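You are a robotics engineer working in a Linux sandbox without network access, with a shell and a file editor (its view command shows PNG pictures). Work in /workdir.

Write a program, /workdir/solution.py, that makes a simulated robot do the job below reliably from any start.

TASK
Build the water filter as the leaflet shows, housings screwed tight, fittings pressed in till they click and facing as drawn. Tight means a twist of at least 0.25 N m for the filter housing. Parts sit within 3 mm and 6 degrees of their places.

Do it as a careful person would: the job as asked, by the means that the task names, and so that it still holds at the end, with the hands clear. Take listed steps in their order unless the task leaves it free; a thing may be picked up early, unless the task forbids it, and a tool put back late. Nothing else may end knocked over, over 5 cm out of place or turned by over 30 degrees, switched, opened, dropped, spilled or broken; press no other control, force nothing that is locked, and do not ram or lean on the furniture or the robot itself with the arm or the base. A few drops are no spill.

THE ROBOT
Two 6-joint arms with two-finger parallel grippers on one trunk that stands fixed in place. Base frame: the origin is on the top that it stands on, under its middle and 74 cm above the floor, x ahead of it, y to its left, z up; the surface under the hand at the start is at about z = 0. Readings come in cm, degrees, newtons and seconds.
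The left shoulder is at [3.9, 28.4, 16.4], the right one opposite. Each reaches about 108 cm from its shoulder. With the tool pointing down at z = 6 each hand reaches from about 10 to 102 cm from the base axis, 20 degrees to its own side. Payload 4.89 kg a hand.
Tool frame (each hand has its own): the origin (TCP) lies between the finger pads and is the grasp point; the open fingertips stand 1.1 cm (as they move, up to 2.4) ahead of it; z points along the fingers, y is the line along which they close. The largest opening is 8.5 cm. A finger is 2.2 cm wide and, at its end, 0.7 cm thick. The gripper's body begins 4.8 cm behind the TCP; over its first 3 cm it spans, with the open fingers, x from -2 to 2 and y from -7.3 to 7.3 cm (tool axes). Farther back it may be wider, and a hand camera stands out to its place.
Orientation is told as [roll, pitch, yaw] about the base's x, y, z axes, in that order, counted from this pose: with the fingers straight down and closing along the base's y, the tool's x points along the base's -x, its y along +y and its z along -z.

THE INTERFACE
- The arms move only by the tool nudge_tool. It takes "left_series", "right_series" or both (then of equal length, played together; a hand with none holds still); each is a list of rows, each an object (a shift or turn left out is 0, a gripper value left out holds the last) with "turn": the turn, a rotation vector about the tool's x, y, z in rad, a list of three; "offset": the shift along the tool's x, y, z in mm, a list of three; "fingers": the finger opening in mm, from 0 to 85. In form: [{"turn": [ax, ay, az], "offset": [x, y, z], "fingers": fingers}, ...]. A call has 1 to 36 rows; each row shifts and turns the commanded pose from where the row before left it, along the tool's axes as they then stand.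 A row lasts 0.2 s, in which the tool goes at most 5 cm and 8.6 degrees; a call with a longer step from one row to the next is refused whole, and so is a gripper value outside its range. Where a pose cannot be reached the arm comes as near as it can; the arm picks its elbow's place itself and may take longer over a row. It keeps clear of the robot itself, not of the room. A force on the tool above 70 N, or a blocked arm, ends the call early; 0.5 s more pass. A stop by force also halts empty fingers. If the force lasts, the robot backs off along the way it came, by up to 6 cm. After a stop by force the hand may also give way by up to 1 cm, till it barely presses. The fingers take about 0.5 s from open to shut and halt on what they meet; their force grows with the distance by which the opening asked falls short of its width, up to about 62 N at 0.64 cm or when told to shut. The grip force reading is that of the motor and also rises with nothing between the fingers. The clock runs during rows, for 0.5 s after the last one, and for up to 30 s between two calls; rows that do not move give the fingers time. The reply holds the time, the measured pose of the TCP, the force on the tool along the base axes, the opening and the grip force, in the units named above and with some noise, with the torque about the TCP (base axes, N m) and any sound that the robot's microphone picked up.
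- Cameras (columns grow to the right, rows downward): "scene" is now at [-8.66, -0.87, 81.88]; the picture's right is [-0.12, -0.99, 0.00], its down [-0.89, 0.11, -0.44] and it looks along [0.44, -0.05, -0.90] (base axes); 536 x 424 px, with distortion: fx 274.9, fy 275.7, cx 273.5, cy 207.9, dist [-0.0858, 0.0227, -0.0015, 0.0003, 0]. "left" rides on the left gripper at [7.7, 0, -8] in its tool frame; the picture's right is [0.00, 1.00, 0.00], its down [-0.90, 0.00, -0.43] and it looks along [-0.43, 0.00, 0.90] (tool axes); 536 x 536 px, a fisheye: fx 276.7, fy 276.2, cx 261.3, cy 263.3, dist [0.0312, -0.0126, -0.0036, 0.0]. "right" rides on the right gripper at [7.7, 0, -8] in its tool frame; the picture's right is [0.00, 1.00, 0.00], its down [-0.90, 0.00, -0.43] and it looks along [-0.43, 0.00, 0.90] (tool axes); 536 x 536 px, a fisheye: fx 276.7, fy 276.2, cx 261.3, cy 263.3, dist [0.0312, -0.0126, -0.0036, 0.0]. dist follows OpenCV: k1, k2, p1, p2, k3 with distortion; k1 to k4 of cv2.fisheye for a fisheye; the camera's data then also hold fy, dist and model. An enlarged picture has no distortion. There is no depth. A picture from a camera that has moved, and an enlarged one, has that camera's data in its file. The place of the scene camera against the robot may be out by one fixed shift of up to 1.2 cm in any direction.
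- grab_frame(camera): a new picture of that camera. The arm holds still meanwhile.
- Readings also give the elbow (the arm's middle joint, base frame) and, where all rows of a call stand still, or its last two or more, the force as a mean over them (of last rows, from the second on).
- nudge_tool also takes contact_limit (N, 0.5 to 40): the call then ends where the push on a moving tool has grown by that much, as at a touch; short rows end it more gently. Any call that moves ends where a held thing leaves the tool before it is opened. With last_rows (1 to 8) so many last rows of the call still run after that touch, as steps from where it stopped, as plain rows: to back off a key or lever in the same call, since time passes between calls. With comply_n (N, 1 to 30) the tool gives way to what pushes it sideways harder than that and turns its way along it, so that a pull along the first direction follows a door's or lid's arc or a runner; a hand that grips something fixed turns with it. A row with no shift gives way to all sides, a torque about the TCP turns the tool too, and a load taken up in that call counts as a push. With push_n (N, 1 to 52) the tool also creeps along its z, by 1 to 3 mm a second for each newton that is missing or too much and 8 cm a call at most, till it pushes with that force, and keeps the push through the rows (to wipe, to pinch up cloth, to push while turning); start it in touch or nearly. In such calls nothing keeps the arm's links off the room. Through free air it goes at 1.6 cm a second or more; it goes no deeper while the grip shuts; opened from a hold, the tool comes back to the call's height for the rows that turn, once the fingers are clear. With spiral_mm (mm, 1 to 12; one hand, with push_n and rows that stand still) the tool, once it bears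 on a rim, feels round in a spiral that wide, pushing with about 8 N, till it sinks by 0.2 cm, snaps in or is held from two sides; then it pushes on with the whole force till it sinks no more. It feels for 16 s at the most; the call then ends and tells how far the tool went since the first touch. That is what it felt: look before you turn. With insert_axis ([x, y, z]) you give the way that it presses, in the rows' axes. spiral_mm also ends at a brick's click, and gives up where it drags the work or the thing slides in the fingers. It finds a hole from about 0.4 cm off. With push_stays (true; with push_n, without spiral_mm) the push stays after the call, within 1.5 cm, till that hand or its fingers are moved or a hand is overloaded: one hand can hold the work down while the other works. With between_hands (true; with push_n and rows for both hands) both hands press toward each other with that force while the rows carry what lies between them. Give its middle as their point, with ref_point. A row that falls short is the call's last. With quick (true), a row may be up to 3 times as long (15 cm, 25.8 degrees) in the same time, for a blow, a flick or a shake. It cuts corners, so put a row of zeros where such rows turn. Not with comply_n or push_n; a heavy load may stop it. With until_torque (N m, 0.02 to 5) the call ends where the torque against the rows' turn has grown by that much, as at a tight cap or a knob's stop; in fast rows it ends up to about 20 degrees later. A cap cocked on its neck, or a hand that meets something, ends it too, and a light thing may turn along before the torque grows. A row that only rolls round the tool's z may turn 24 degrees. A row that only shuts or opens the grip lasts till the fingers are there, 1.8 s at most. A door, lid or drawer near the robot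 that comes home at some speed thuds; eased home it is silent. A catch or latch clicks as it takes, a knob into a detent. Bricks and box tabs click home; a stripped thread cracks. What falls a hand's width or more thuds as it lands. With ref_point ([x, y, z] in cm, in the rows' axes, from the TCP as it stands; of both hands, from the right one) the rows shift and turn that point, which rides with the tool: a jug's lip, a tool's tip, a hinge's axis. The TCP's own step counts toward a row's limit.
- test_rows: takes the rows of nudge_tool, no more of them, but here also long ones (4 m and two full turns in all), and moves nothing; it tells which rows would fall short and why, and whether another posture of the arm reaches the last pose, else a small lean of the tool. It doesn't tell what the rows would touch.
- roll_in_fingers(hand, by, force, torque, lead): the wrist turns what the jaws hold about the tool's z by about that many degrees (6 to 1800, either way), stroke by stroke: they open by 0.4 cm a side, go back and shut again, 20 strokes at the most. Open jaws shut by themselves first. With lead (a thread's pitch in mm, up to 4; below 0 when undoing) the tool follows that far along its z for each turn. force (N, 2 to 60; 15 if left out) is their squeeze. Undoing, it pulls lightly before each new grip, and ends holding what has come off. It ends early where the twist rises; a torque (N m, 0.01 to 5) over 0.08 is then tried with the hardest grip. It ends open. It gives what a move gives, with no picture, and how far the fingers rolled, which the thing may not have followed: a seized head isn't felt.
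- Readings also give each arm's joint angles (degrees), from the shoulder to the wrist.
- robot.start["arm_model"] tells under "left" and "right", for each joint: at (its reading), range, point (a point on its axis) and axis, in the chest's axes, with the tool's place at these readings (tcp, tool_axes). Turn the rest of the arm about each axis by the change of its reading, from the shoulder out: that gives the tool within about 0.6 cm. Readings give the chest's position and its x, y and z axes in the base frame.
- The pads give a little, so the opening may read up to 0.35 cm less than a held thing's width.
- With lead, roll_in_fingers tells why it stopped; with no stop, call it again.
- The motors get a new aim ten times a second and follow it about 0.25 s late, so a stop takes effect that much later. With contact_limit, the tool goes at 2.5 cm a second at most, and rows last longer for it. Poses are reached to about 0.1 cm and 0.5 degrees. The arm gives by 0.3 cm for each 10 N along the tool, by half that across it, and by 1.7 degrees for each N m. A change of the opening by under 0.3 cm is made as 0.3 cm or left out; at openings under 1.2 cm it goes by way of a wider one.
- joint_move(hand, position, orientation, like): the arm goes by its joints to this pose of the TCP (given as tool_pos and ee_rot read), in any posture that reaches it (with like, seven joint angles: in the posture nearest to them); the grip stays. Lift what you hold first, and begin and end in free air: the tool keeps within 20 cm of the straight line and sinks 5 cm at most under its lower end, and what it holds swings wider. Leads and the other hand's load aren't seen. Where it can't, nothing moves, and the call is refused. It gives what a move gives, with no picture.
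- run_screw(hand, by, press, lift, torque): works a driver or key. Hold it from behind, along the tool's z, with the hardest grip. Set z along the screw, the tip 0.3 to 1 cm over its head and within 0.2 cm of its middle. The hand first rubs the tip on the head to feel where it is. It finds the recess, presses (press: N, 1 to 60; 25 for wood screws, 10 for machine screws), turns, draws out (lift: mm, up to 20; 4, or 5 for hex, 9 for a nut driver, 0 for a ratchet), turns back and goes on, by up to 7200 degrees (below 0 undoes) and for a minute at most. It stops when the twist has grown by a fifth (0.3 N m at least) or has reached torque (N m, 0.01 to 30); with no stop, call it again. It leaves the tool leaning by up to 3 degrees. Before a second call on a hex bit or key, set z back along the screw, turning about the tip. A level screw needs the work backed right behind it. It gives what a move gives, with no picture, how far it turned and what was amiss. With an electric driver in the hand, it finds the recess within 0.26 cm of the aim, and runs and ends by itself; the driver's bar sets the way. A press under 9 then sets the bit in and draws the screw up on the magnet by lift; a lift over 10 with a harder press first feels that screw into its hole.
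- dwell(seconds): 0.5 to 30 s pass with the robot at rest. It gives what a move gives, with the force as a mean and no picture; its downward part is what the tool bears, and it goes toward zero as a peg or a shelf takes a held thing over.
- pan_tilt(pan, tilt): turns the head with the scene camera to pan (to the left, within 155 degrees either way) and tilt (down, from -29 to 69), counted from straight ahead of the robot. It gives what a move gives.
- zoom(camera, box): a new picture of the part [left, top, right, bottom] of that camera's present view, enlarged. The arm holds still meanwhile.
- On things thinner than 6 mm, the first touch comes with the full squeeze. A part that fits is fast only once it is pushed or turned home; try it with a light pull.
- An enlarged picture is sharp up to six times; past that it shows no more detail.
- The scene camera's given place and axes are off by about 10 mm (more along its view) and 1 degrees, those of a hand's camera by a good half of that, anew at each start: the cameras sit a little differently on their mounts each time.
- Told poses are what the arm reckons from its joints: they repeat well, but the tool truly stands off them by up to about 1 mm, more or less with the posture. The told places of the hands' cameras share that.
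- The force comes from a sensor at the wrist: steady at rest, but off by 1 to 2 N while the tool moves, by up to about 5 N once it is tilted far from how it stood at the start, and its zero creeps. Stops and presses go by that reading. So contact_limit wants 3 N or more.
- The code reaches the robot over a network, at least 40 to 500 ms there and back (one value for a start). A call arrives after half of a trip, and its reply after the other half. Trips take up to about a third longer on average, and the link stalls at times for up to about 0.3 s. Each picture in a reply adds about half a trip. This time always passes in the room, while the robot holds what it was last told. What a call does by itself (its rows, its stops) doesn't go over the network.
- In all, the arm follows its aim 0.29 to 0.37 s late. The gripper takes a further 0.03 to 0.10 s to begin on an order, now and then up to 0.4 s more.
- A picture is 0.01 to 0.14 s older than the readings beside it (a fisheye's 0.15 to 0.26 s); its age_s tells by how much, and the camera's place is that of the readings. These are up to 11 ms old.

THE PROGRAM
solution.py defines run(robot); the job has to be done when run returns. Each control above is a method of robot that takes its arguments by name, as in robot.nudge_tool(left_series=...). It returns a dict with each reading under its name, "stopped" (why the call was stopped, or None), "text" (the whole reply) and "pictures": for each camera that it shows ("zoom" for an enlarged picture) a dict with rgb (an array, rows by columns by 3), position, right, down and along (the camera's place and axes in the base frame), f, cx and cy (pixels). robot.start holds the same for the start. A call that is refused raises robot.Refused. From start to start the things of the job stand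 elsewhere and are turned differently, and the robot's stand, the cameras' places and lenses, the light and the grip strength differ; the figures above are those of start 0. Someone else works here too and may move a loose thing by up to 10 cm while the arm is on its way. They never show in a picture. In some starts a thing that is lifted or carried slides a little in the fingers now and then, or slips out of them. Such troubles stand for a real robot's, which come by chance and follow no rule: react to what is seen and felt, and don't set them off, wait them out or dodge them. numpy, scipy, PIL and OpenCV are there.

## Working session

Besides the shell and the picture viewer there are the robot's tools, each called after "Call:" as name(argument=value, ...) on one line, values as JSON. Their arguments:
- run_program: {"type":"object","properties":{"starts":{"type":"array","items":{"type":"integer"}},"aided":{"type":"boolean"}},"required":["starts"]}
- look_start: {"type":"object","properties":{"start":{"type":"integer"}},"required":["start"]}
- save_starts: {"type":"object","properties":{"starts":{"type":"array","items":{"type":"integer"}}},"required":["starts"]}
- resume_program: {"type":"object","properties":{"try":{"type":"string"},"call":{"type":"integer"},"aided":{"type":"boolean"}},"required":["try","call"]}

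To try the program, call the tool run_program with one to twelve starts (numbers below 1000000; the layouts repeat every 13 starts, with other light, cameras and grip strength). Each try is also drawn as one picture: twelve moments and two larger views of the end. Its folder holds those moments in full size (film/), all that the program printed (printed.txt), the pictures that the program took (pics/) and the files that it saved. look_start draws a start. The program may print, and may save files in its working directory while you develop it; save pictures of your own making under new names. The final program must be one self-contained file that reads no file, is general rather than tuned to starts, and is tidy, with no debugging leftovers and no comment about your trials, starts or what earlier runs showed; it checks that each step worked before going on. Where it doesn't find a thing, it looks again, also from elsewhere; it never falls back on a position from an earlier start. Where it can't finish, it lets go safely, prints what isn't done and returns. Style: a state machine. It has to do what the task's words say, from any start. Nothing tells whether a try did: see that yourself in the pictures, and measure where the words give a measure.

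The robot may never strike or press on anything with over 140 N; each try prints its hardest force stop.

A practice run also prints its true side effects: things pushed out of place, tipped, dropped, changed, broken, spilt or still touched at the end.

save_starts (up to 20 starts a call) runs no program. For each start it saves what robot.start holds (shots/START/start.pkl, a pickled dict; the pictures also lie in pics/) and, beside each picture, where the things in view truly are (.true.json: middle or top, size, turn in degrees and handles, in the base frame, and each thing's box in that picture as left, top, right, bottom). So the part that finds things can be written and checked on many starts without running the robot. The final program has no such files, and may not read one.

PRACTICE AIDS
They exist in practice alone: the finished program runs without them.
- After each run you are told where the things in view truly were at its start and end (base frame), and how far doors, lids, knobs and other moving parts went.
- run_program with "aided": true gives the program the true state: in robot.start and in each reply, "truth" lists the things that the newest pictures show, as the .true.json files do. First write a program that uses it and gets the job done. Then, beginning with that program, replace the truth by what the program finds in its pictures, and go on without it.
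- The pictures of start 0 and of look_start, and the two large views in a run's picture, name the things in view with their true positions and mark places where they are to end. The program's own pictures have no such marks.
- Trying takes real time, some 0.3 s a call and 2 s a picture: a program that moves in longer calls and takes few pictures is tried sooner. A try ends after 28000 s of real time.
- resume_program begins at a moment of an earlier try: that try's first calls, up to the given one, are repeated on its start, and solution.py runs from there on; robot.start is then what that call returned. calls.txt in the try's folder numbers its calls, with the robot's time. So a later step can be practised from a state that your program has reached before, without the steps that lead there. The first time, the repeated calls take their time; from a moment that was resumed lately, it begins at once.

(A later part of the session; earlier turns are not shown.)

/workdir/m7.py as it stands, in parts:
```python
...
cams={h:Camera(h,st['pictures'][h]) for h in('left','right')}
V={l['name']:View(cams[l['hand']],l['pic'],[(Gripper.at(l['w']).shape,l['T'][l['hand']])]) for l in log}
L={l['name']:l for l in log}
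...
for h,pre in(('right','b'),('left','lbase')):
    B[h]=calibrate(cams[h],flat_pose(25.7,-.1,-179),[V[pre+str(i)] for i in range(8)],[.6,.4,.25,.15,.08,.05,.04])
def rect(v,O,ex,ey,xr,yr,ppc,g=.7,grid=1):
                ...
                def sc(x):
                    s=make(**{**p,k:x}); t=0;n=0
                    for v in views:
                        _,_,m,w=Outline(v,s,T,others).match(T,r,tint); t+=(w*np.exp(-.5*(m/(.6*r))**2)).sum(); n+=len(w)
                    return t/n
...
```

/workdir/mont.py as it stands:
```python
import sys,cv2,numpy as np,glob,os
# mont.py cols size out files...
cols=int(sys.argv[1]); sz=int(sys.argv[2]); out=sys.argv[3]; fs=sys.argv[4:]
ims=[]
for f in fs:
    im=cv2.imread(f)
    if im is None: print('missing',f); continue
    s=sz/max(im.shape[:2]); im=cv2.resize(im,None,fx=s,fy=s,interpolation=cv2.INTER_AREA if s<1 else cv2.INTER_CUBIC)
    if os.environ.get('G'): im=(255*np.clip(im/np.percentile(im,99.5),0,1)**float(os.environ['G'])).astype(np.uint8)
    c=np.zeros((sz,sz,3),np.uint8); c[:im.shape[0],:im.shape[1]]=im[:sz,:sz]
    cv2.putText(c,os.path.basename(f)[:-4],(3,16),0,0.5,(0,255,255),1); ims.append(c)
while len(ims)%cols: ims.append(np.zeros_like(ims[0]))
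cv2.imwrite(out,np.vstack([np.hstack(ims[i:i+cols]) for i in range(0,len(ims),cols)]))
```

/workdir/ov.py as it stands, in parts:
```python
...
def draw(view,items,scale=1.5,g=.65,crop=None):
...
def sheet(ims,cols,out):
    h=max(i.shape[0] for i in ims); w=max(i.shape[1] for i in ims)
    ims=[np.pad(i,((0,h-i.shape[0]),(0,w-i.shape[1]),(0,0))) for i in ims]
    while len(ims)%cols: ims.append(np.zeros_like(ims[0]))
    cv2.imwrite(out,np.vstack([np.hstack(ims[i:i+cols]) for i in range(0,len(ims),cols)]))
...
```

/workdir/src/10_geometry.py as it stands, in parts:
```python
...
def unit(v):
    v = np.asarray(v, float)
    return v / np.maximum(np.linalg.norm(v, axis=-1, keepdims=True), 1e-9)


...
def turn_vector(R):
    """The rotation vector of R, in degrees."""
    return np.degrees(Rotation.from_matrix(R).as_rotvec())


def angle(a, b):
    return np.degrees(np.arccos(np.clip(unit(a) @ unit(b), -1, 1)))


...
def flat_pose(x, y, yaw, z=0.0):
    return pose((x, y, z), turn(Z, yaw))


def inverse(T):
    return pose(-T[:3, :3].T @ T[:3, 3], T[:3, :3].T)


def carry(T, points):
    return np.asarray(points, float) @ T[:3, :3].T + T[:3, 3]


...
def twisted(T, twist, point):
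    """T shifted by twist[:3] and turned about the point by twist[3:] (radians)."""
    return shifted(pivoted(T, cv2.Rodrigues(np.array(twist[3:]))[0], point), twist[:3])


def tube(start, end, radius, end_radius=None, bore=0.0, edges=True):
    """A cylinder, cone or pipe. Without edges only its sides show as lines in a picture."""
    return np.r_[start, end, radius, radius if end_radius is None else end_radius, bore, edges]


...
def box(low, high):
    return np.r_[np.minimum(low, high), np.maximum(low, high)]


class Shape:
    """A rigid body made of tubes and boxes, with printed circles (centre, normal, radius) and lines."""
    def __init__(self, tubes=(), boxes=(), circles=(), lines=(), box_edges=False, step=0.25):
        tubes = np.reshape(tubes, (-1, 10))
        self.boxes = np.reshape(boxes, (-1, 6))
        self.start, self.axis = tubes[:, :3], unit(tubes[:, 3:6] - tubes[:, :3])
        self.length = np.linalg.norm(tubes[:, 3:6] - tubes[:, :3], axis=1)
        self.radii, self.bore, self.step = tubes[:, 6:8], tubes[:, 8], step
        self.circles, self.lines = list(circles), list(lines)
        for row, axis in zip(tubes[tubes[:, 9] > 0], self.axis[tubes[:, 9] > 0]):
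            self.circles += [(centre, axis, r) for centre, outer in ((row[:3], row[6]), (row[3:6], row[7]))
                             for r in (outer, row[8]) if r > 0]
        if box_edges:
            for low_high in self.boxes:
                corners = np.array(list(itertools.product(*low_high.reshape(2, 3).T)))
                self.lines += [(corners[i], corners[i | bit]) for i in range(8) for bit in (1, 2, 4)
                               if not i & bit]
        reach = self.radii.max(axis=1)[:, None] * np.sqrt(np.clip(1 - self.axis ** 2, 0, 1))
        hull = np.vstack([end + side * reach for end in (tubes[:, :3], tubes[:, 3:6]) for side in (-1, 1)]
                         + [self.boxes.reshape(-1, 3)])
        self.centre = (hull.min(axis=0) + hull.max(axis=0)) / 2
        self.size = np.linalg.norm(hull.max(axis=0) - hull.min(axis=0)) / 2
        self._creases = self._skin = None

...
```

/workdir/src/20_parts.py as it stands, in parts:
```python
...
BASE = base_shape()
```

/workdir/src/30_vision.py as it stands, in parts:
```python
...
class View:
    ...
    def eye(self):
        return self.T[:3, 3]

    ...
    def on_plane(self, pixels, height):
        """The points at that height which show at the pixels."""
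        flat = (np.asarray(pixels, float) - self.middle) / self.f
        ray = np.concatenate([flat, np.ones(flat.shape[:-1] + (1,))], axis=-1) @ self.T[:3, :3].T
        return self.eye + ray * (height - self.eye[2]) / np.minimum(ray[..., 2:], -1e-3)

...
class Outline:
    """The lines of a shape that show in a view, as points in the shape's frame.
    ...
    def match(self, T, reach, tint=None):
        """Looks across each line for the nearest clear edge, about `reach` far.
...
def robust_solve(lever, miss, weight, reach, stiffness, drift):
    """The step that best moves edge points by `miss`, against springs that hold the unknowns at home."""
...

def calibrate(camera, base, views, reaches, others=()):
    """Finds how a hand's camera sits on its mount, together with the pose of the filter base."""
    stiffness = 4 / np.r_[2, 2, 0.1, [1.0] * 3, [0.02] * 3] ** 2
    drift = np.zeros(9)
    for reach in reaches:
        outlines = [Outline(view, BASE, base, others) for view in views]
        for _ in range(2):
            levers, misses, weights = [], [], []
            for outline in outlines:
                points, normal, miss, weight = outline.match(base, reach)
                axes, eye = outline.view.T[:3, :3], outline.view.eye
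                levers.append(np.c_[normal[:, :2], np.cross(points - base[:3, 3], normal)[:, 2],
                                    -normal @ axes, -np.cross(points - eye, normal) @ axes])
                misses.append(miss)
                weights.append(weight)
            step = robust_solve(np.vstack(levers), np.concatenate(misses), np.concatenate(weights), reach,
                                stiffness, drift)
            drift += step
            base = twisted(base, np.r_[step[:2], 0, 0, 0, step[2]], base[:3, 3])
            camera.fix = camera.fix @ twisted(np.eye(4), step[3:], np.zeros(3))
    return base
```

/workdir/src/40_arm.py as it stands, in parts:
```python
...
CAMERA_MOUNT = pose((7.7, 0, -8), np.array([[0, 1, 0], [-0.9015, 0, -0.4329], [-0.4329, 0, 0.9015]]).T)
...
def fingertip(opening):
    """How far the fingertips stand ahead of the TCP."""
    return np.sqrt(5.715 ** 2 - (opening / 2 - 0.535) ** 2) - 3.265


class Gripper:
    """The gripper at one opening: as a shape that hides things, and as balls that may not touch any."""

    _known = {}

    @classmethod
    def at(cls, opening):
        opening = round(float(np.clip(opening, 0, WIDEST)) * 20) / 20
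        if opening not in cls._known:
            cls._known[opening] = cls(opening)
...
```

View /workdir/v/a.png

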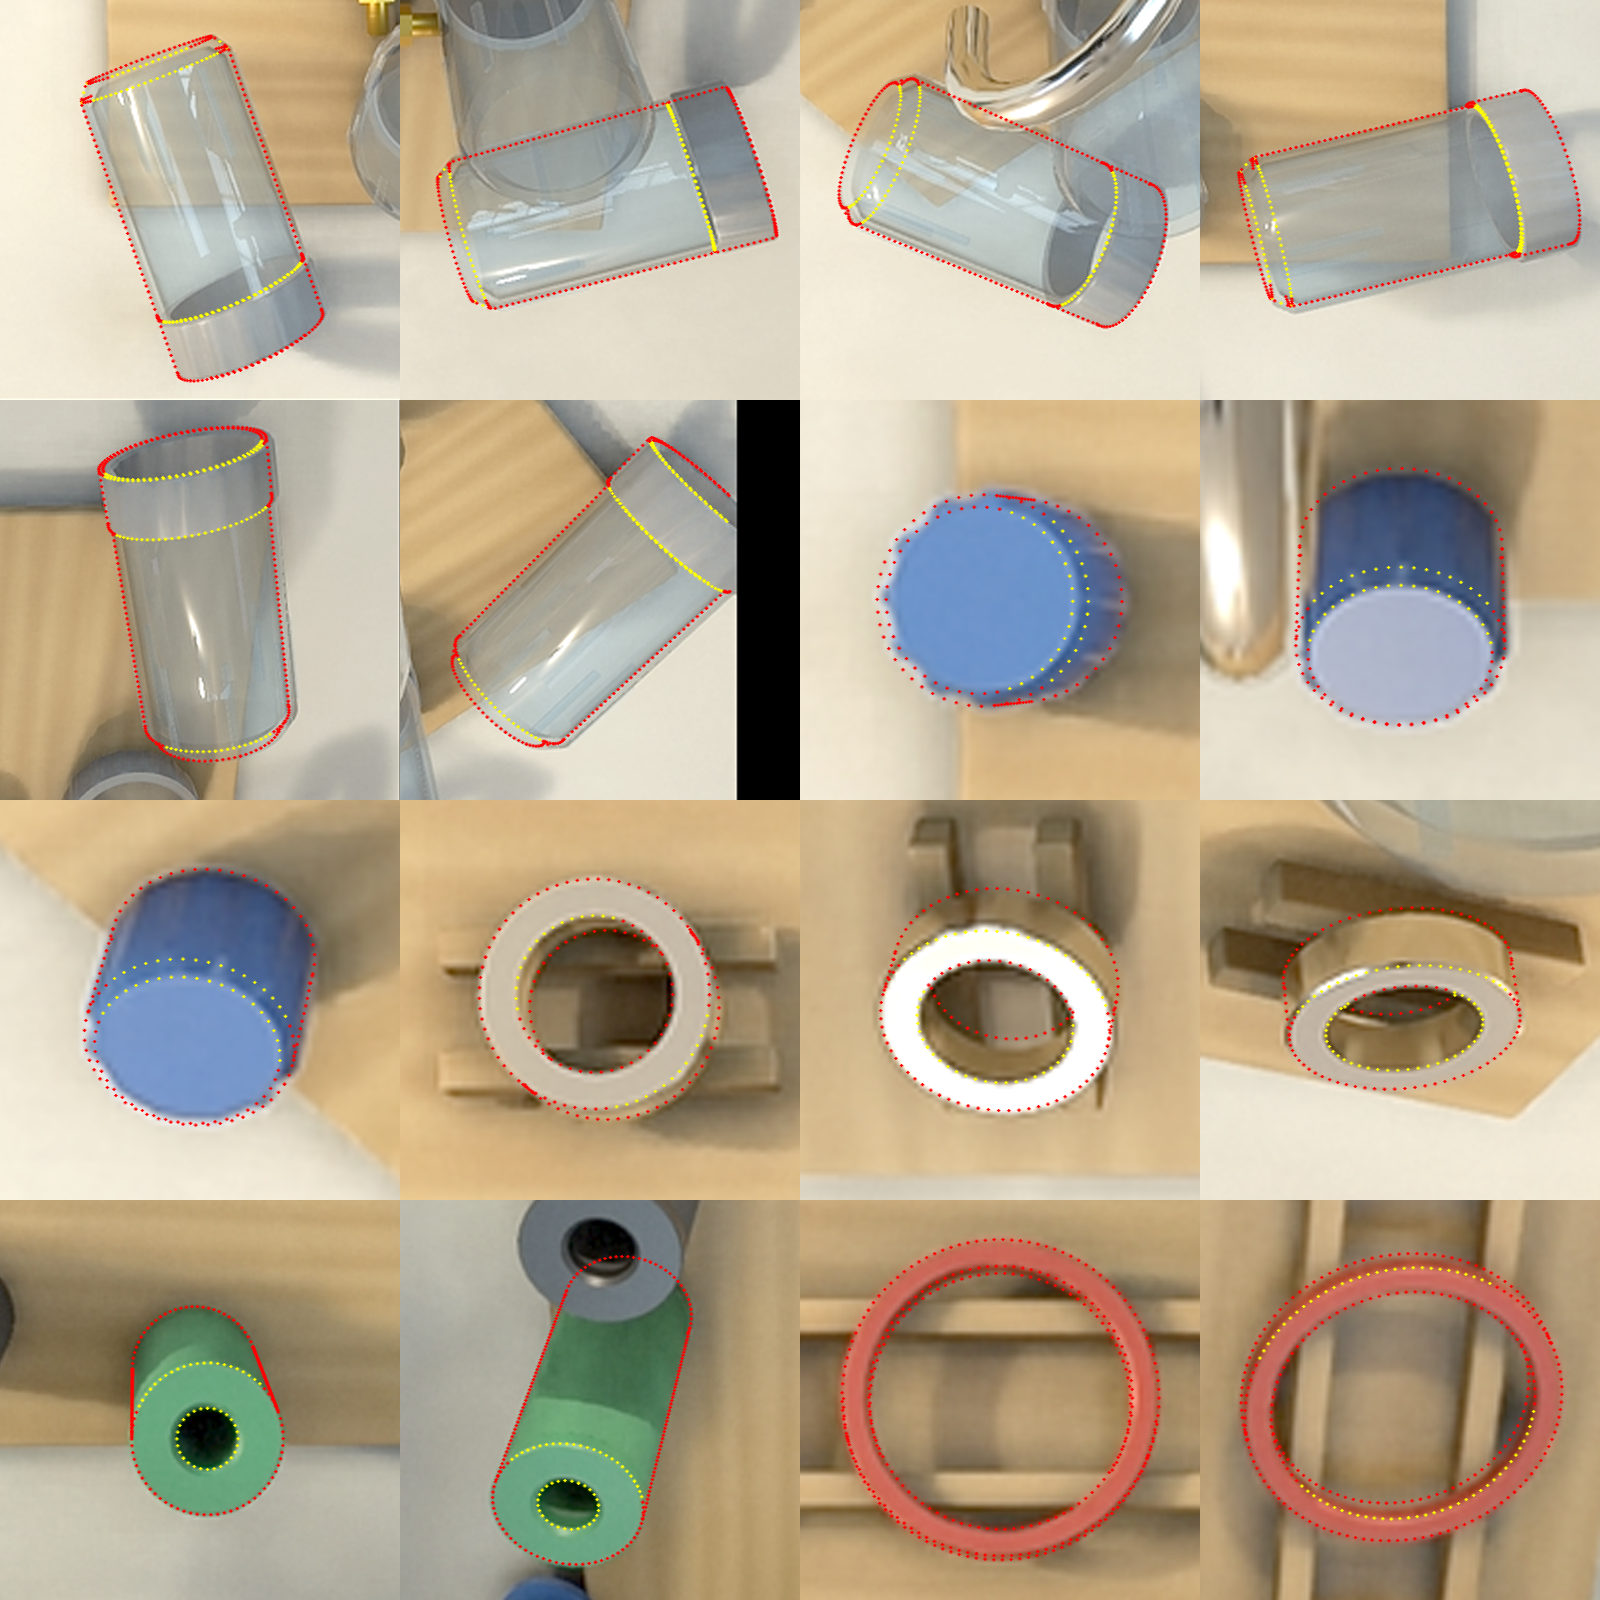

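```bash
cd /workdir; cat > m7e.py <<'E'
exec(open('/workdir/m7c.py').read().split("def elbow")[0])
M=Shape([tube((0,0,0),(0,0,4),5.),tube((0,0,4),(0,0,60),1.5)],[box((-3,-3,6),(3,3,14))],box_edges=True,step=.6)
ims=[draw(V[n],[(M,np.eye(4))],1.5) for n in('mast','b0','b1','b2')]
sheet(ims,2,'v/a.png')
E
python3 m7e.py
```

```text
(no output)
```

View /workdir/v/a.png

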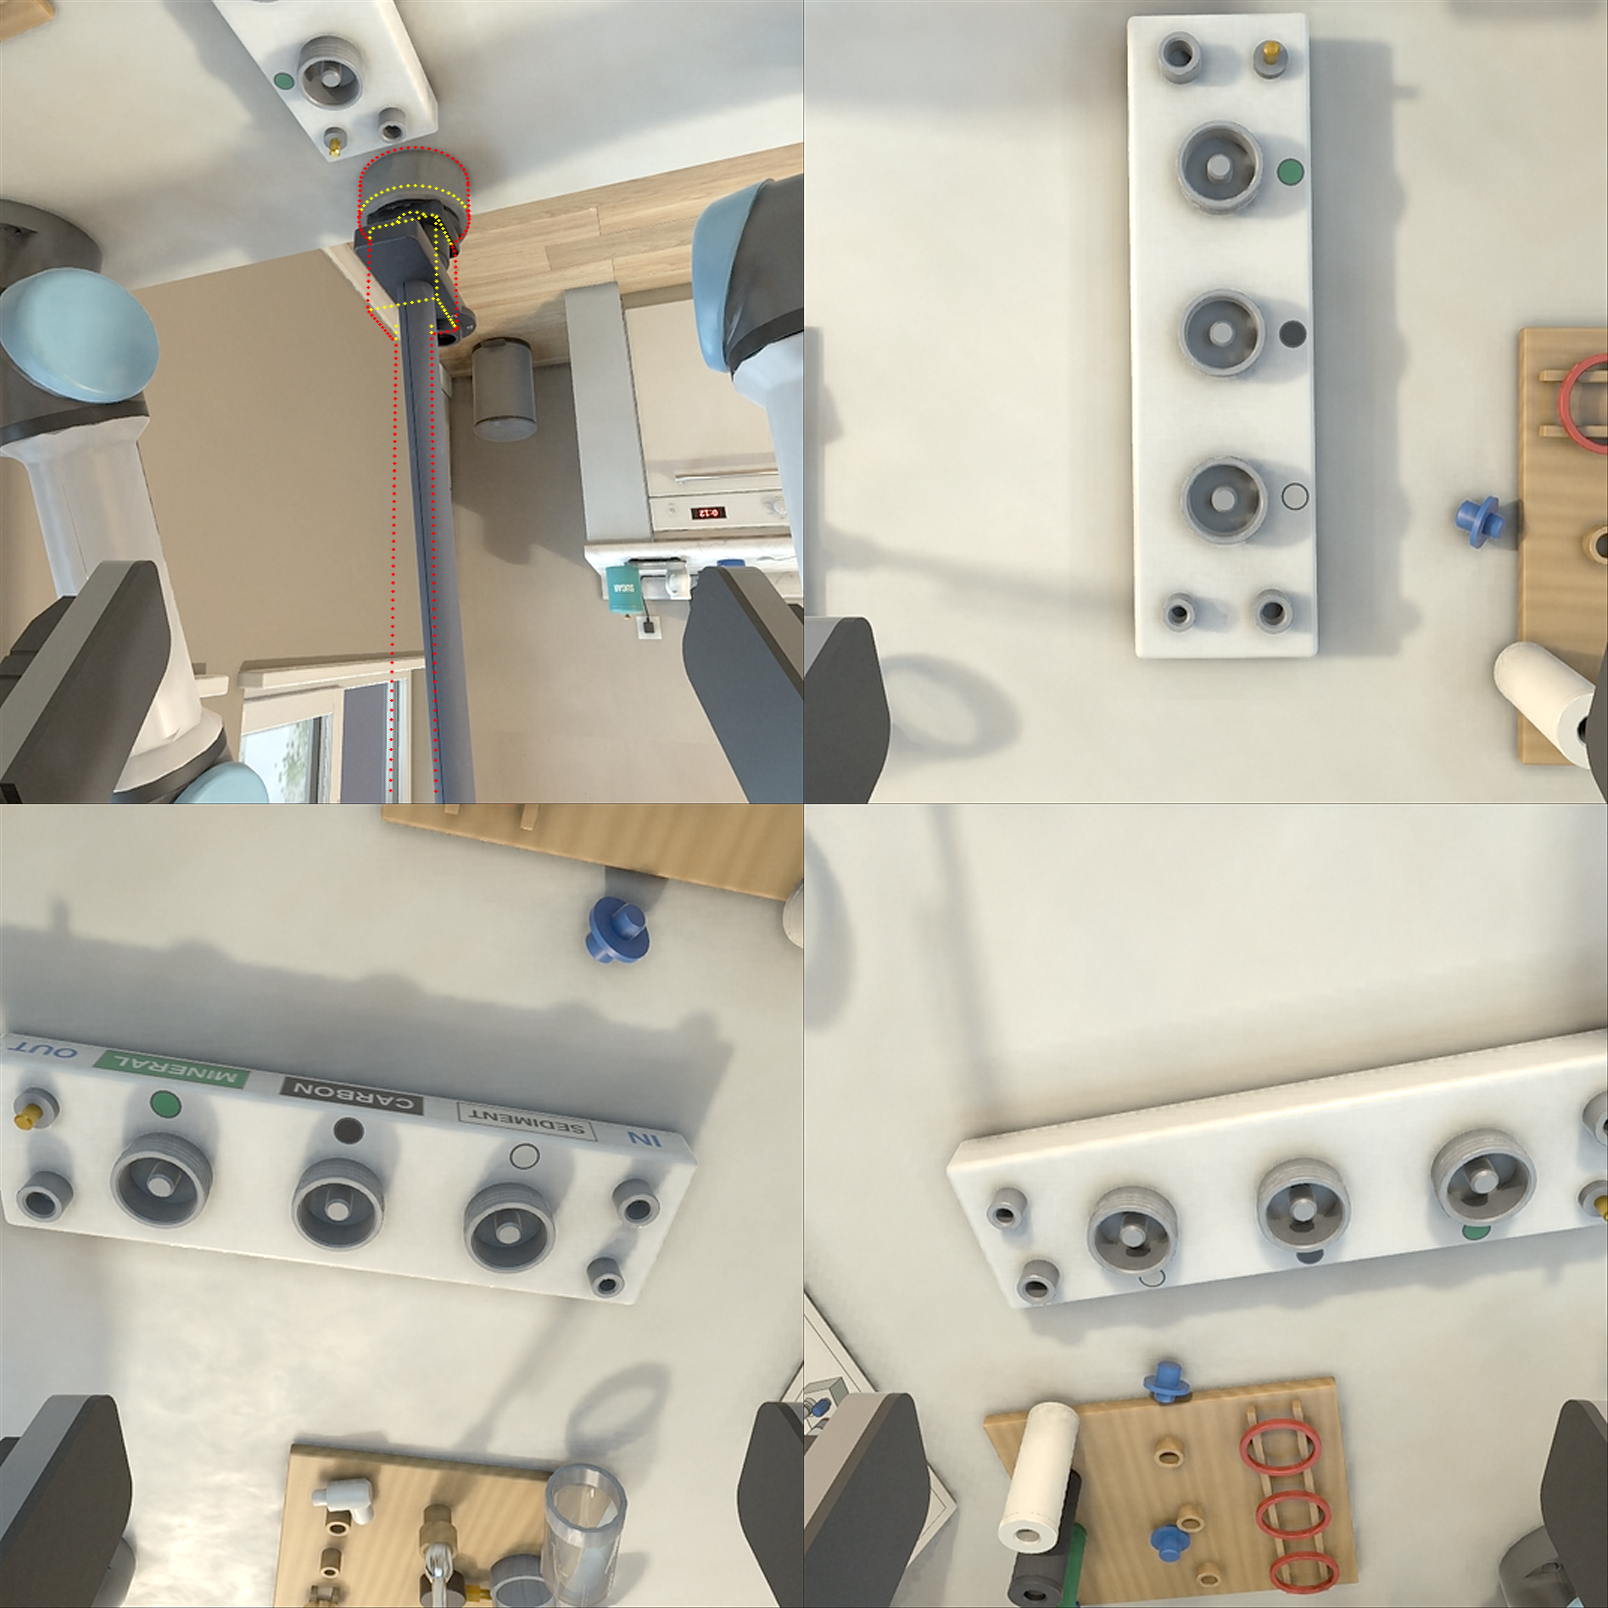

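```bash
cd /workdir; cat > m7f.py <<'E'
exec(open('/workdir/m7c.py').read().split("def elbow")[0])
v=V['leaf']
a,b=v.on_plane([(131,197),(521,179)],0.3); print(a,b,np.linalg.norm(a-b))
n=unit(b-a)
d=v.on_plane((103,497),0)-v.eye; t=((a-v.eye)@n)/(d@n); c=v.eye+t*d; print(c,np.linalg.norm(c-a),angle(c-a,Z))
E
python3 m7f.py; ls runs/004_start0/pics; G=0.7 python3 mont.py 4 400 v/a.png $(for i in 0 1 2 3 4 5 6 7 8 9 10 11 12; do echo shots/$i/pics/000_scene.png; done) shots/500000/pics/000_scene.png shots/1300/pics/000_scene.png shots/26/pics/000_scene.png
```

```text
[ 57.154 -16.2     0.3  ] [54.603 26.218  0.3  ] 42.494931074621604
[ 72.227 -15.294  26.394] 30.148008599149534 30.058548735059922
000_left.json
000_left.png
000_right.json
000_right.png
000_scene.json
000_scene.png
001_zoom.json
001_zoom.png
002_zoom.json
002_zoom.png
003_zoom.json
003_zoom.png
004_zoom.json
004_zoom.png
```

View /workdir/v/a.png

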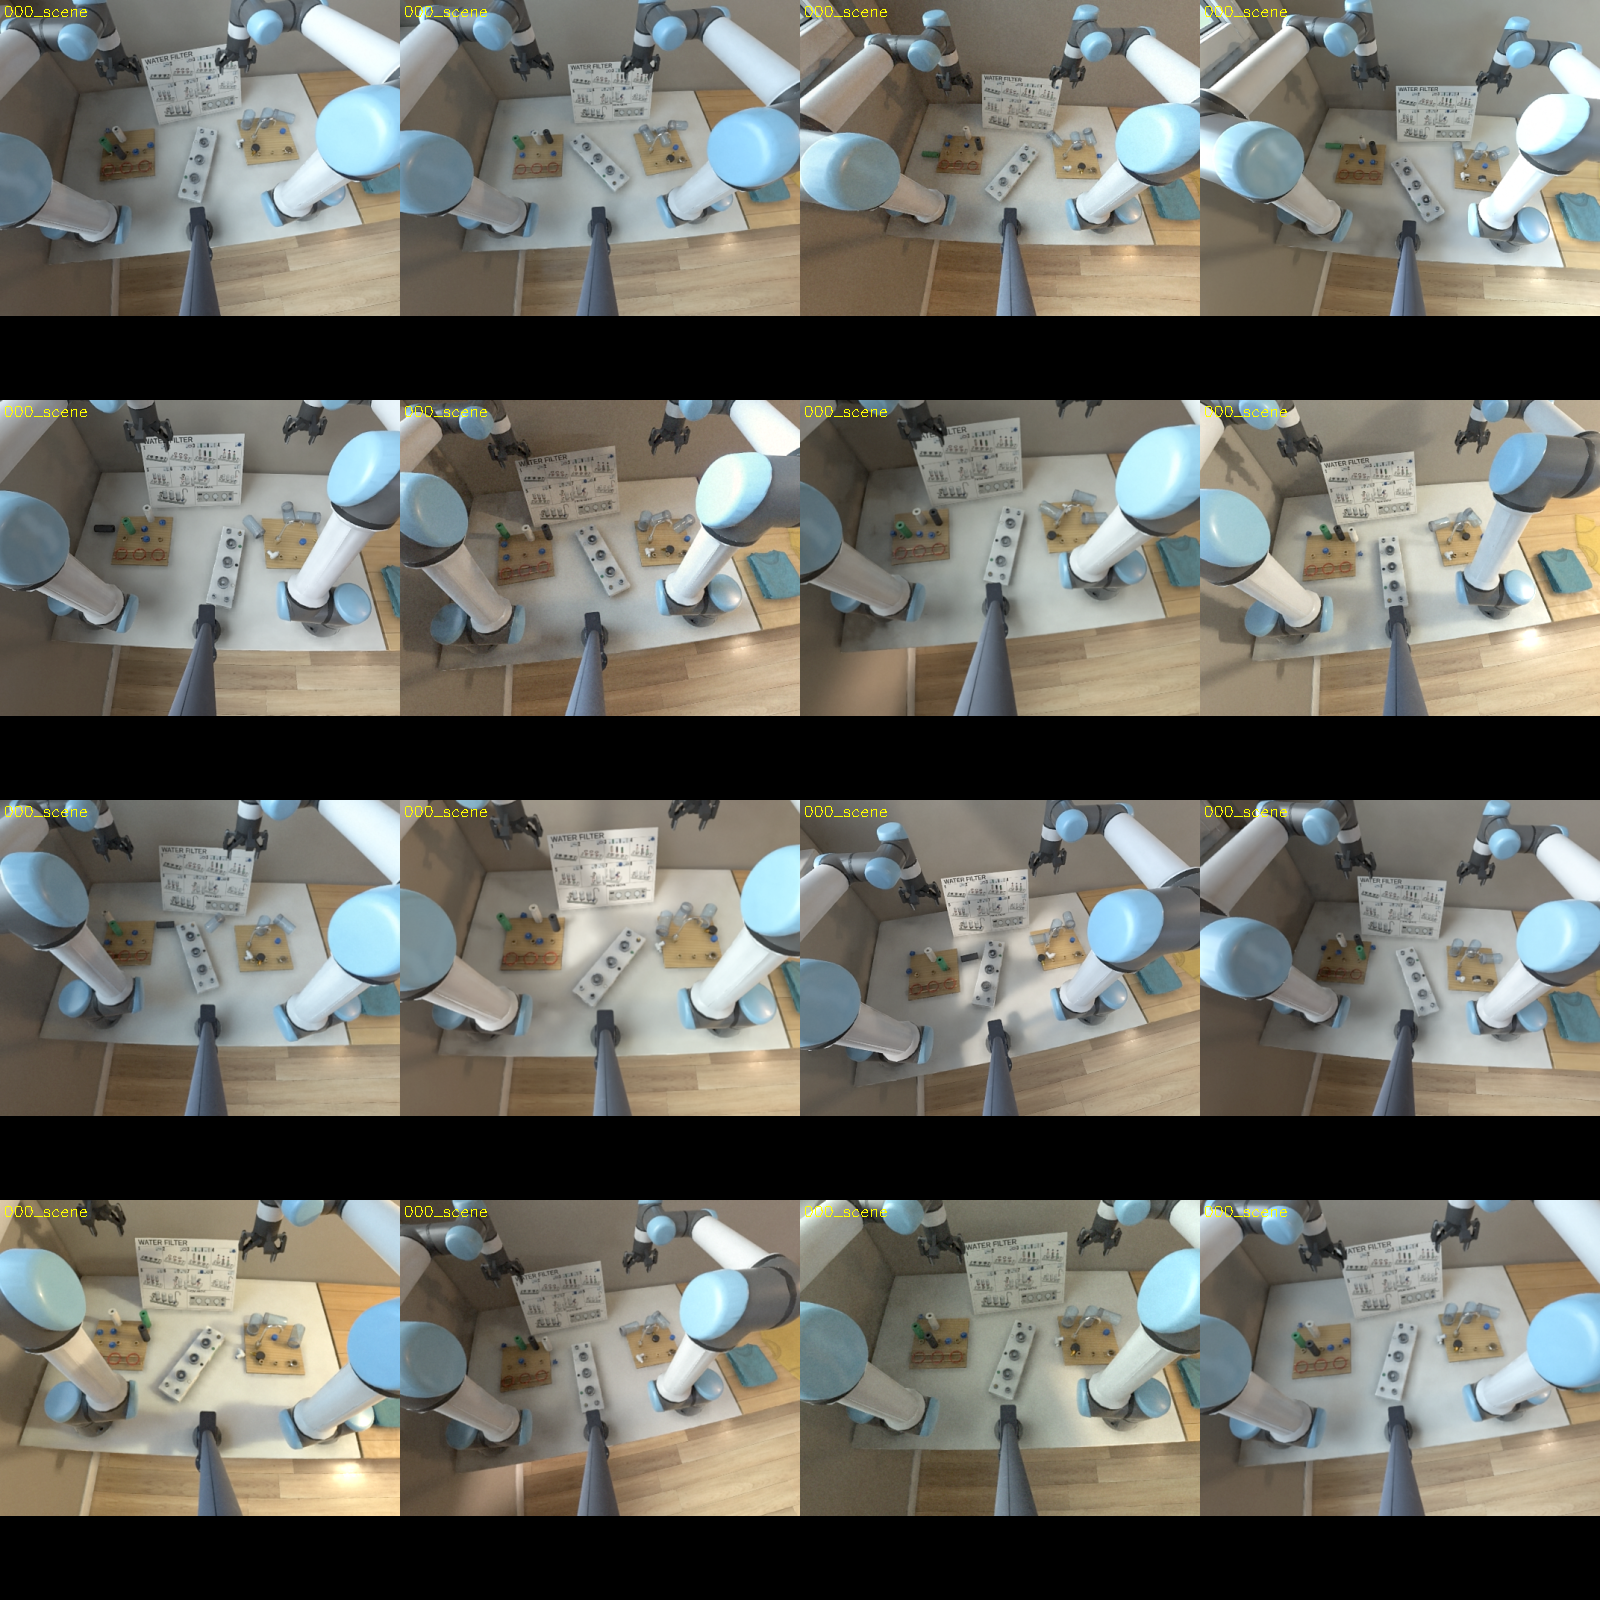

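```bash
cd /workdir; cat > m7g.py <<'E'
exec(open('/workdir/m7c.py').read().split("def elbow")[0])
def pads(w):
    t=fingertip(w); return Shape(boxes=[box((-1.1,s*w/2,t-3.75),(1.1,s*(w/2+.7),t)) for s in(-1,1)],box_edges=True,step=.1)
ims=[]
for n in('f0','f1','f2','lf0','lf1','lf2'):
    v=V[n]; v.robot_pieces=[]; l=L[n]; print(l['w'])
    ims.append(draw(v,[(pads(l['w']),l['T'][l['hand']])],1,g=.5))
sheet(ims,3,'v/a.png')
E
python3 m7g.py
```

```text
8.53
5.05
2.05
8.53
5.05
2.05
```

View /workdir/v/a.png

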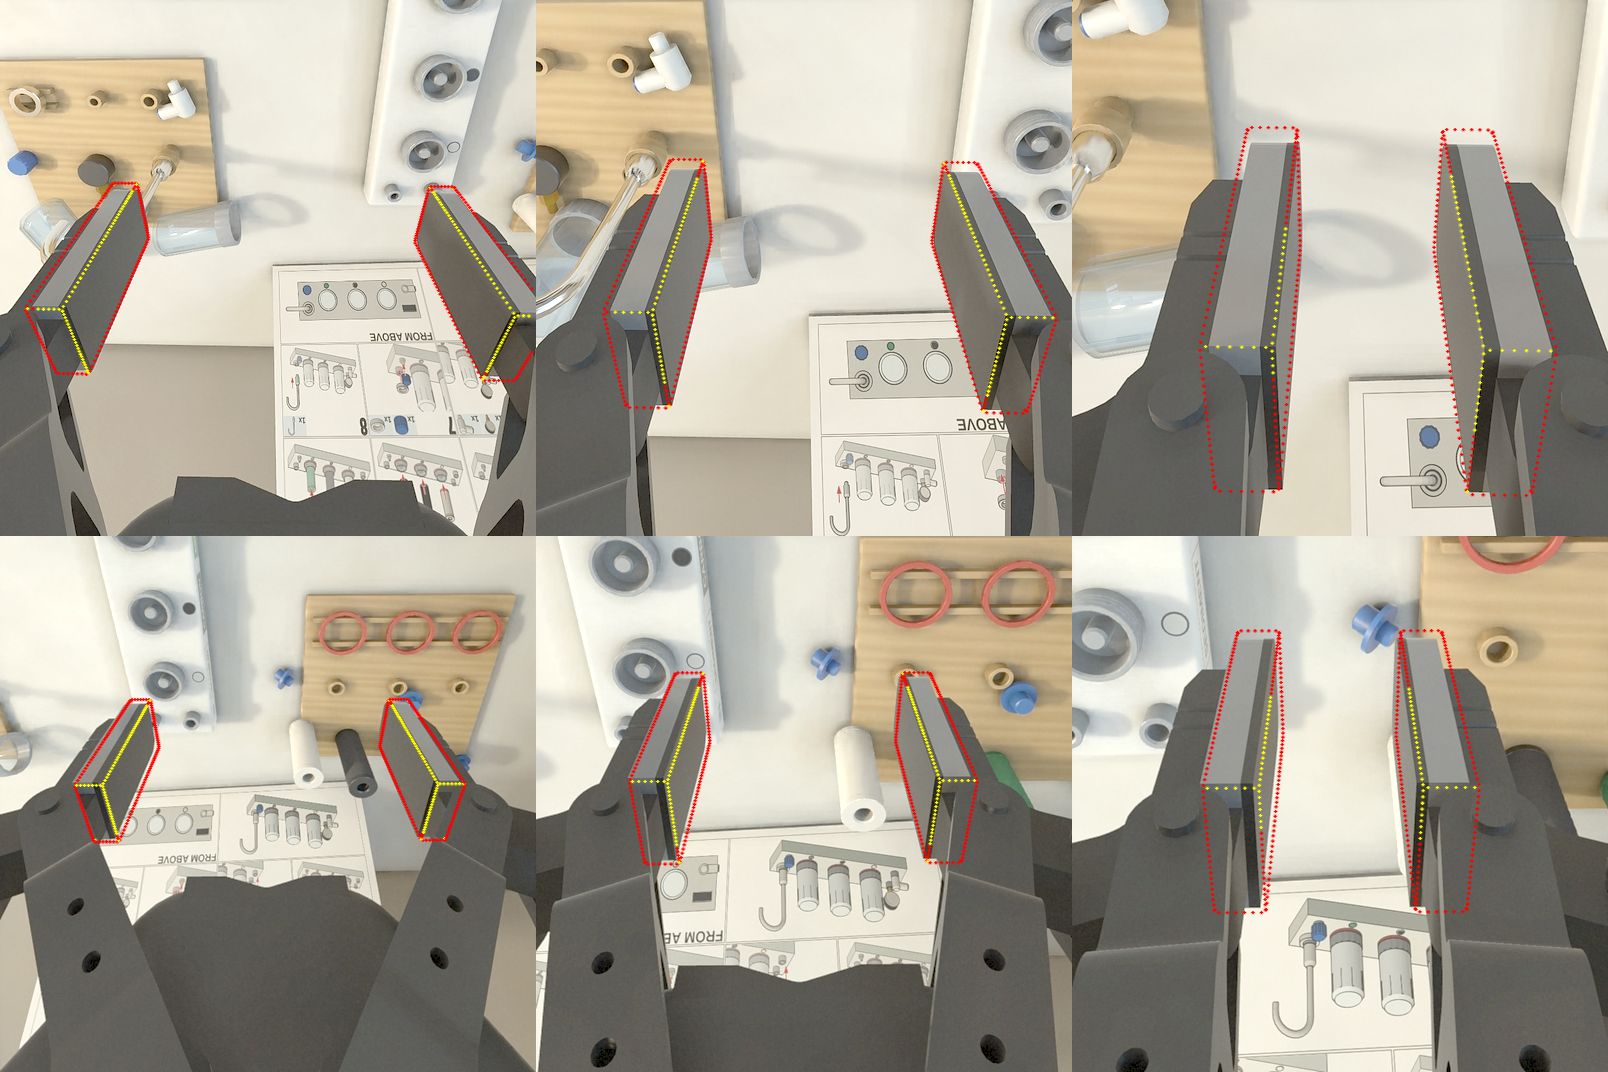

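```bash
cd /workdir; python3 - <<'E'
s=open('src/30_vision.py').read()
i=s.index('def calibrate')
s=s[:i]+'''def calibrate(camera, base, views, marks, reaches, others=()):
    """Finds how a hand's camera sits on its mount, together with the pose of the filter base.

    marks are (view, shape, pose) of lines whose place is known: those of the finger pads."""
    stiffness = 4 / np.r_[2, 2, 0.1, [1.0] * 3, [0.02] * 3] ** 2
    drift = np.zeros(9)
    for reach in reaches:
        outlines = [(Outline(view, BASE, base, others), None) for view in views]
        outlines += [(Outline(view, shape, T), T) for view, shape, T in marks]
        for _ in range(2):
            levers, misses, weights = [], [], []
            for outline, known in outlines:
                points, normal, miss, weight = outline.match(base if known is None else known, reach)
                axes, eye = outline.view.T[:3, :3], outline.view.eye
                on_base = np.c_[normal[:, :2], np.cross(points - base[:3, 3], normal)[:, 2]] * (known is None)
                levers.append(np.c_[on_base, -normal @ axes, -np.cross(points - eye, normal) @ axes])
                misses.append(miss)
                weights.append(weight)
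            step = robust_solve(np.vstack(levers), np.concatenate(misses), np.concatenate(weights), reach,
                                stiffness, drift)
            drift += step
            base = twisted(base, np.r_[step[:2], 0, 0, 0, step[2]], base[:3, 3])
            camera.fix = camera.fix @ twisted(np.eye(4), step[3:], np.zeros(3))
    return base


'''
open('src/30_vision.py','w').write(s)
s=open('src/10_geometry.py').read()
s=s.replace("+ [self.boxes.reshape(-1, 3)])","+ [self.boxes.reshape(-1, 3), np.reshape(self.lines, (-1, 3))])")
open('src/10_geometry.py','w').write(s)
E
sed -i "s/for i in range(8)\],\[.6/for i in range(8)],[],[.6/" m7.py
cat > m7h.py <<'E'
exec(open('/workdir/m7c.py').read().split("def elbow")[0])
def pl(w,k,d):
    t=fingertip(w); out=[]
    for s in(-1,1):
        y=w/2
        ln={'grey':[(1.1,y+d,t-3.6),(1.1,y+d,t-.4)],'far':[(-1.1,y+d,t-3.5),(-1.1,y+d,t-.5)],'tip':[(1.1,y+.1,t-d),(1.1,y+.6,t-d)],'rear':[(1.1,y+.2,t-d),(1.1,y+.6,t-d)],
            'outer':[(1.1,y+d,t-3.4),(1.1,y+d,t-.5)],'farrear':[(-1.1,y+.02,t-d),(-1.1,y+.15,t-d)],'end':[(-.6,y,t-d),(.6,y,t-d)],'back':[(-.9,y,t-d),(.9,y,t-d)]}[k]
        out.append(np.array(ln)*(1,s,1))
    return out
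for k,d0 in dict(grey=.17,far=0,tip=.25,rear=3.75,outer=.68,farrear=3.75,end=0,back=3.75).items():
    row=[]
    for n in('f0','f1','f2','lf0','lf1','lf2'):
        v=V[n]; v.robot_pieces=[]; l=L[n]; r=[]
        for i in(0,1):
            ds=d0+np.linspace(-.2,.2,41); sc=[]
            for d in ds:
                T=l['T'][l['hand']]; _,_,m,w=Outline(v,Shape(lines=[pl(l['w'],k,d)[i]],step=.05),T).match(T,.02); sc.append((w*np.exp(-.5*(m/.012)**2)).mean() if len(w) else 0)
            r.append('%.2f(%.1f)'%(ds[np.argmax(sc)],max(sc)))
        row.append(' '.join(r))
    print(k.ljust(8),' | '.join(row))
E
python3 m7h.py
```

```text
grey     0.10(1.0) 0.14(1.0) | 0.12(1.0) 0.14(1.0) | 0.12(1.0) 0.01(1.0) | 0.30(1.0) 0.08(1.0) | 0.25(1.0) 0.09(1.0) | 0.24(1.0) 0.08(1.0)
far      -0.04(0.9) 0.00(1.0) | -0.04(1.0) -0.01(0.9) | -0.04(1.0) 0.01(0.9) | 0.15(1.0) -0.07(1.0) | 0.09(1.0) -0.07(0.9) | 0.08(1.0) -0.07(0.9)
tip      0.29(0.7) 0.32(0.8) | 0.37(0.9) 0.34(1.0) | 0.37(1.0) 0.36(1.0) | 0.25(1.0) 0.17(0.6) | 0.27(0.9) 0.18(0.7) | 0.28(0.9) 0.22(0.6)
rear     3.70(1.0) 3.69(1.0) | 3.73(0.9) 3.72(1.0) | 3.74(0.9) 3.92(0.7) | 3.66(0.9) 3.65(0.9) | 3.66(1.0) 3.65(1.0) | 3.67(1.0) 3.66(1.0)
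outer    0.60(0.9) 0.64(0.9) | 0.61(1.0) 0.64(0.9) | 0.62(0.9) 0.66(1.0) | 0.82(0.9) 0.60(0.9) | 0.76(0.9) 0.60(0.9) | 0.75(1.0) 0.59(0.9)
farrear  3.68(1.0) 3.67(1.0) | 3.71(1.0) 3.94(1.0) | 3.73(0.9) 3.89(1.0) | 3.87(1.0) 3.65(1.0) | 3.78(0.9) 3.65(1.0) | 3.67(1.0) 3.67(1.0)
end      -0.12(0.9) -0.06(1.0) | -0.15(1.0) -0.05(1.0) | -0.20(0.1) 0.08(1.0) | 0.20(0.2) 0.20(0.0) | 0.20(0.1) 0.20(0.0) | -0.17(0.1) -0.01(0.1)
back     3.64(1.0) 3.68(1.0) | 3.63(1.0) 3.69(1.0) | 3.55(0.4) 3.77(1.0) | 3.87(0.8) 3.77(1.0) | 3.92(0.8) 3.88(1.0) | 3.66(0.2) 3.75(0.1)
```

```bash
cd /workdir; python3 - <<'E'
s=open('src/40_arm.py').read()
s=s.replace('''class Gripper:
''','''def pad_marks(opening):
    """The lines of the finger pads that show sharply to the hand's own camera."""
    lines = np.array([[(1.1, 0.145, -3.6), (1.1, 0.145, -0.4)], [(1.1, 0.655, -3.4), (1.1, 0.655, -0.5)],
                      [(-1.1, 0, -3.5), (-1.1, 0, -0.5)], [(1.1, 0.1, -0.3), (1.1, 0.6, -0.3)],
                      [(1.1, 0.2, -3.69), (1.1, 0.6, -3.69)]]) + (0, opening / 2, fingertip(opening))
    return Shape(lines=np.vstack([lines, lines * (1, -1, 1)]), step=0.06)


class Gripper:
''',1)
open('src/40_arm.py','w').write(s)
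E
cat > m7i.py <<'E'
exec(open('/workdir/m7c.py').read().split("def elbow")[0])
for h,pre,f in(('right','b','f'),('left','lbase','lf')):
    c=cams[h]
    for n in '012': V[f+n].robot_pieces=[]
    for sub,fs in[(range(8),'012'),([0,1,2],'1'),([0,5,6],'1'),([0,1,3],'1'),([0,1,3],''),([0,7],'1'),([1,2],'1'),([5,6,7],'1'),([3,4],'1')]:
        c.fix=np.eye(4); vs=[V[pre+str(i)] for i in sub]
        b=calibrate(c,flat_pose(25.7,-.1,-179),vs,[],[.6,.4,.25,.15,.08])
        b=calibrate(c,b,vs,[(V[f+n],pad_marks(L[f+n]['w']),L[f+n]['T'][h]) for n in fs],[.12,.08,.05,.04])
        M=CAMERA_MOUNT@c.fix
        print(h,list(sub),fs,b[:2,3],'%.2f'%np.degrees(np.arctan2(b[1,0],b[0,0])),c.fix[:3,3],turn_vector(c.fix[:3,:3]),'tcp in cam',carry(inverse(M),[0,0,1.]),'z12',carry(inverse(M),[0,0,12.]))
E
python3 m7i.py
```

```text
right [0, 1, 2, 3, 4, 5, 6, 7] 012 [25.714 -0.035] -178.76 [-0.392 -0.249  1.393] [ 0.058 -0.366 -0.462] tcp in cam [ 0.43   3.308 10.047] z12 [ 0.531 -1.444 19.968]
right [0, 1, 2] 1 [25.718 -0.059] -178.77 [-0.387 -0.27   1.412] [ 0.028 -0.387 -0.499] tcp in cam [ 0.426  3.324 10.031] z12 [ 0.534 -1.432 19.949]
right [0, 5, 6] 1 [25.724 -0.019] -178.72 [-0.407 -0.25   1.379] [ 0.042 -0.297 -0.568] tcp in cam [ 0.426  3.307 10.063] z12 [ 0.525 -1.447 19.982]
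right [0, 1, 3] 1 [25.729 -0.026] -179.01 [-0.367 -0.27   1.395] [ 0.028 -0.39  -0.263] tcp in cam [ 0.42   3.322 10.047] z12 [ 0.509 -1.435 19.966]
right [0, 1, 3]  [25.742 -0.04 ] -179.36 [-0.25  -0.173  1.423] [ 0.138 -0.58   0.05 ] tcp in cam [ 0.354  3.243 10.012] z12 [ 0.45  -1.495 19.94 ]
right [0, 7] 1 [24.63   0.416] -177.82 [-0.129 -1.051  0.765] [ 0.341  0.358 -1.006] tcp in cam [-0.01   4.161 10.657] z12 [ 0.011 -0.542 20.602]
right [1, 2] 1 [25.717 -0.055] -178.72 [-0.385 -0.28   1.418] [ 0.005 -0.392 -0.49 ] tcp in cam [ 0.425  3.33  10.025] z12 [ 0.534 -1.43  19.942]
right [5, 6, 7] 1 [25.715 -0.023] -178.70 [-0.393 -0.281  1.396] [-0.08  -0.343 -0.489] tcp in cam [ 0.425  3.316 10.053] z12 [ 0.525 -1.459 19.963]
right [3, 4] 1 [25.718 -0.036] -178.35 [-0.988 -0.704  0.796] [-0.954  1.289 -0.902] tcp in cam [ 0.69   3.585 10.73 ] z12 [ 0.544 -1.342 20.565]
left [0, 1, 2, 3, 4, 5, 6, 7] 012 [25.648 -0.179] -178.44 [ 0.075  0.186 -0.619] [ 0.51   0.456 -0.304] tcp in cam [-0.187  2.966 12.039] z12 [-0.241 -1.708 21.997]
left [0, 1, 2] 1 [25.643 -0.171] -178.44 [-0.035 -0.04  -0.64 ] [ 0.192  0.63  -0.331] tcp in cam [-0.116  3.126 12.076] z12 [-0.198 -1.603 22.008]
left [0, 5, 6] 1 [25.659 -0.178] -178.56 [ 0.068  0.143 -0.596] [ 0.396  0.491 -0.241] tcp in cam [-0.183  2.985 12.022] z12 [-0.248 -1.708 21.971]
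left [0, 1, 3] 1 [25.679 -0.194] -179.13 [ 0.138  0.186 -0.607] [0.415 0.352 0.302] tcp in cam [-0.196  2.948 12.031] z12 [-0.282 -1.742 21.982]
left [0, 1, 3]  [25.643 -0.179] -179.29 [-0.037  0.228 -0.625] [0.5   0.572 0.471] tcp in cam [-0.06   2.922 12.047] z12 [-0.198 -1.752 22.004]
left [0, 7] 1 [25.678 -0.124] -178.55 [ 0.051  0.19  -0.614] [ 0.416  0.589 -0.287] tcp in cam [-0.189  2.943 12.038] z12 [-0.268 -1.747 21.989]
left [1, 2] 1 [25.645 -0.125] -178.98 [ 0.124  0.218 -0.626] [0.583 0.386 0.172] tcp in cam [-0.197  2.951 12.043] z12 [-0.278 -1.71  22.007]
left [5, 6, 7] 1 [25.655 -0.126] -179.10 [ 0.173  0.226 -0.641] [0.613 0.178 0.282] tcp in cam [-0.196  2.949 12.057] z12 [-0.25  -1.706 22.023]
left [3, 4] 1 [25.668 -0.163] -178.69 [ 0.125  0.224 -0.634] [ 0.586  0.296 -0.062] tcp in cam [-0.19   2.945 12.051] z12 [-0.237 -1.716 22.015]
```

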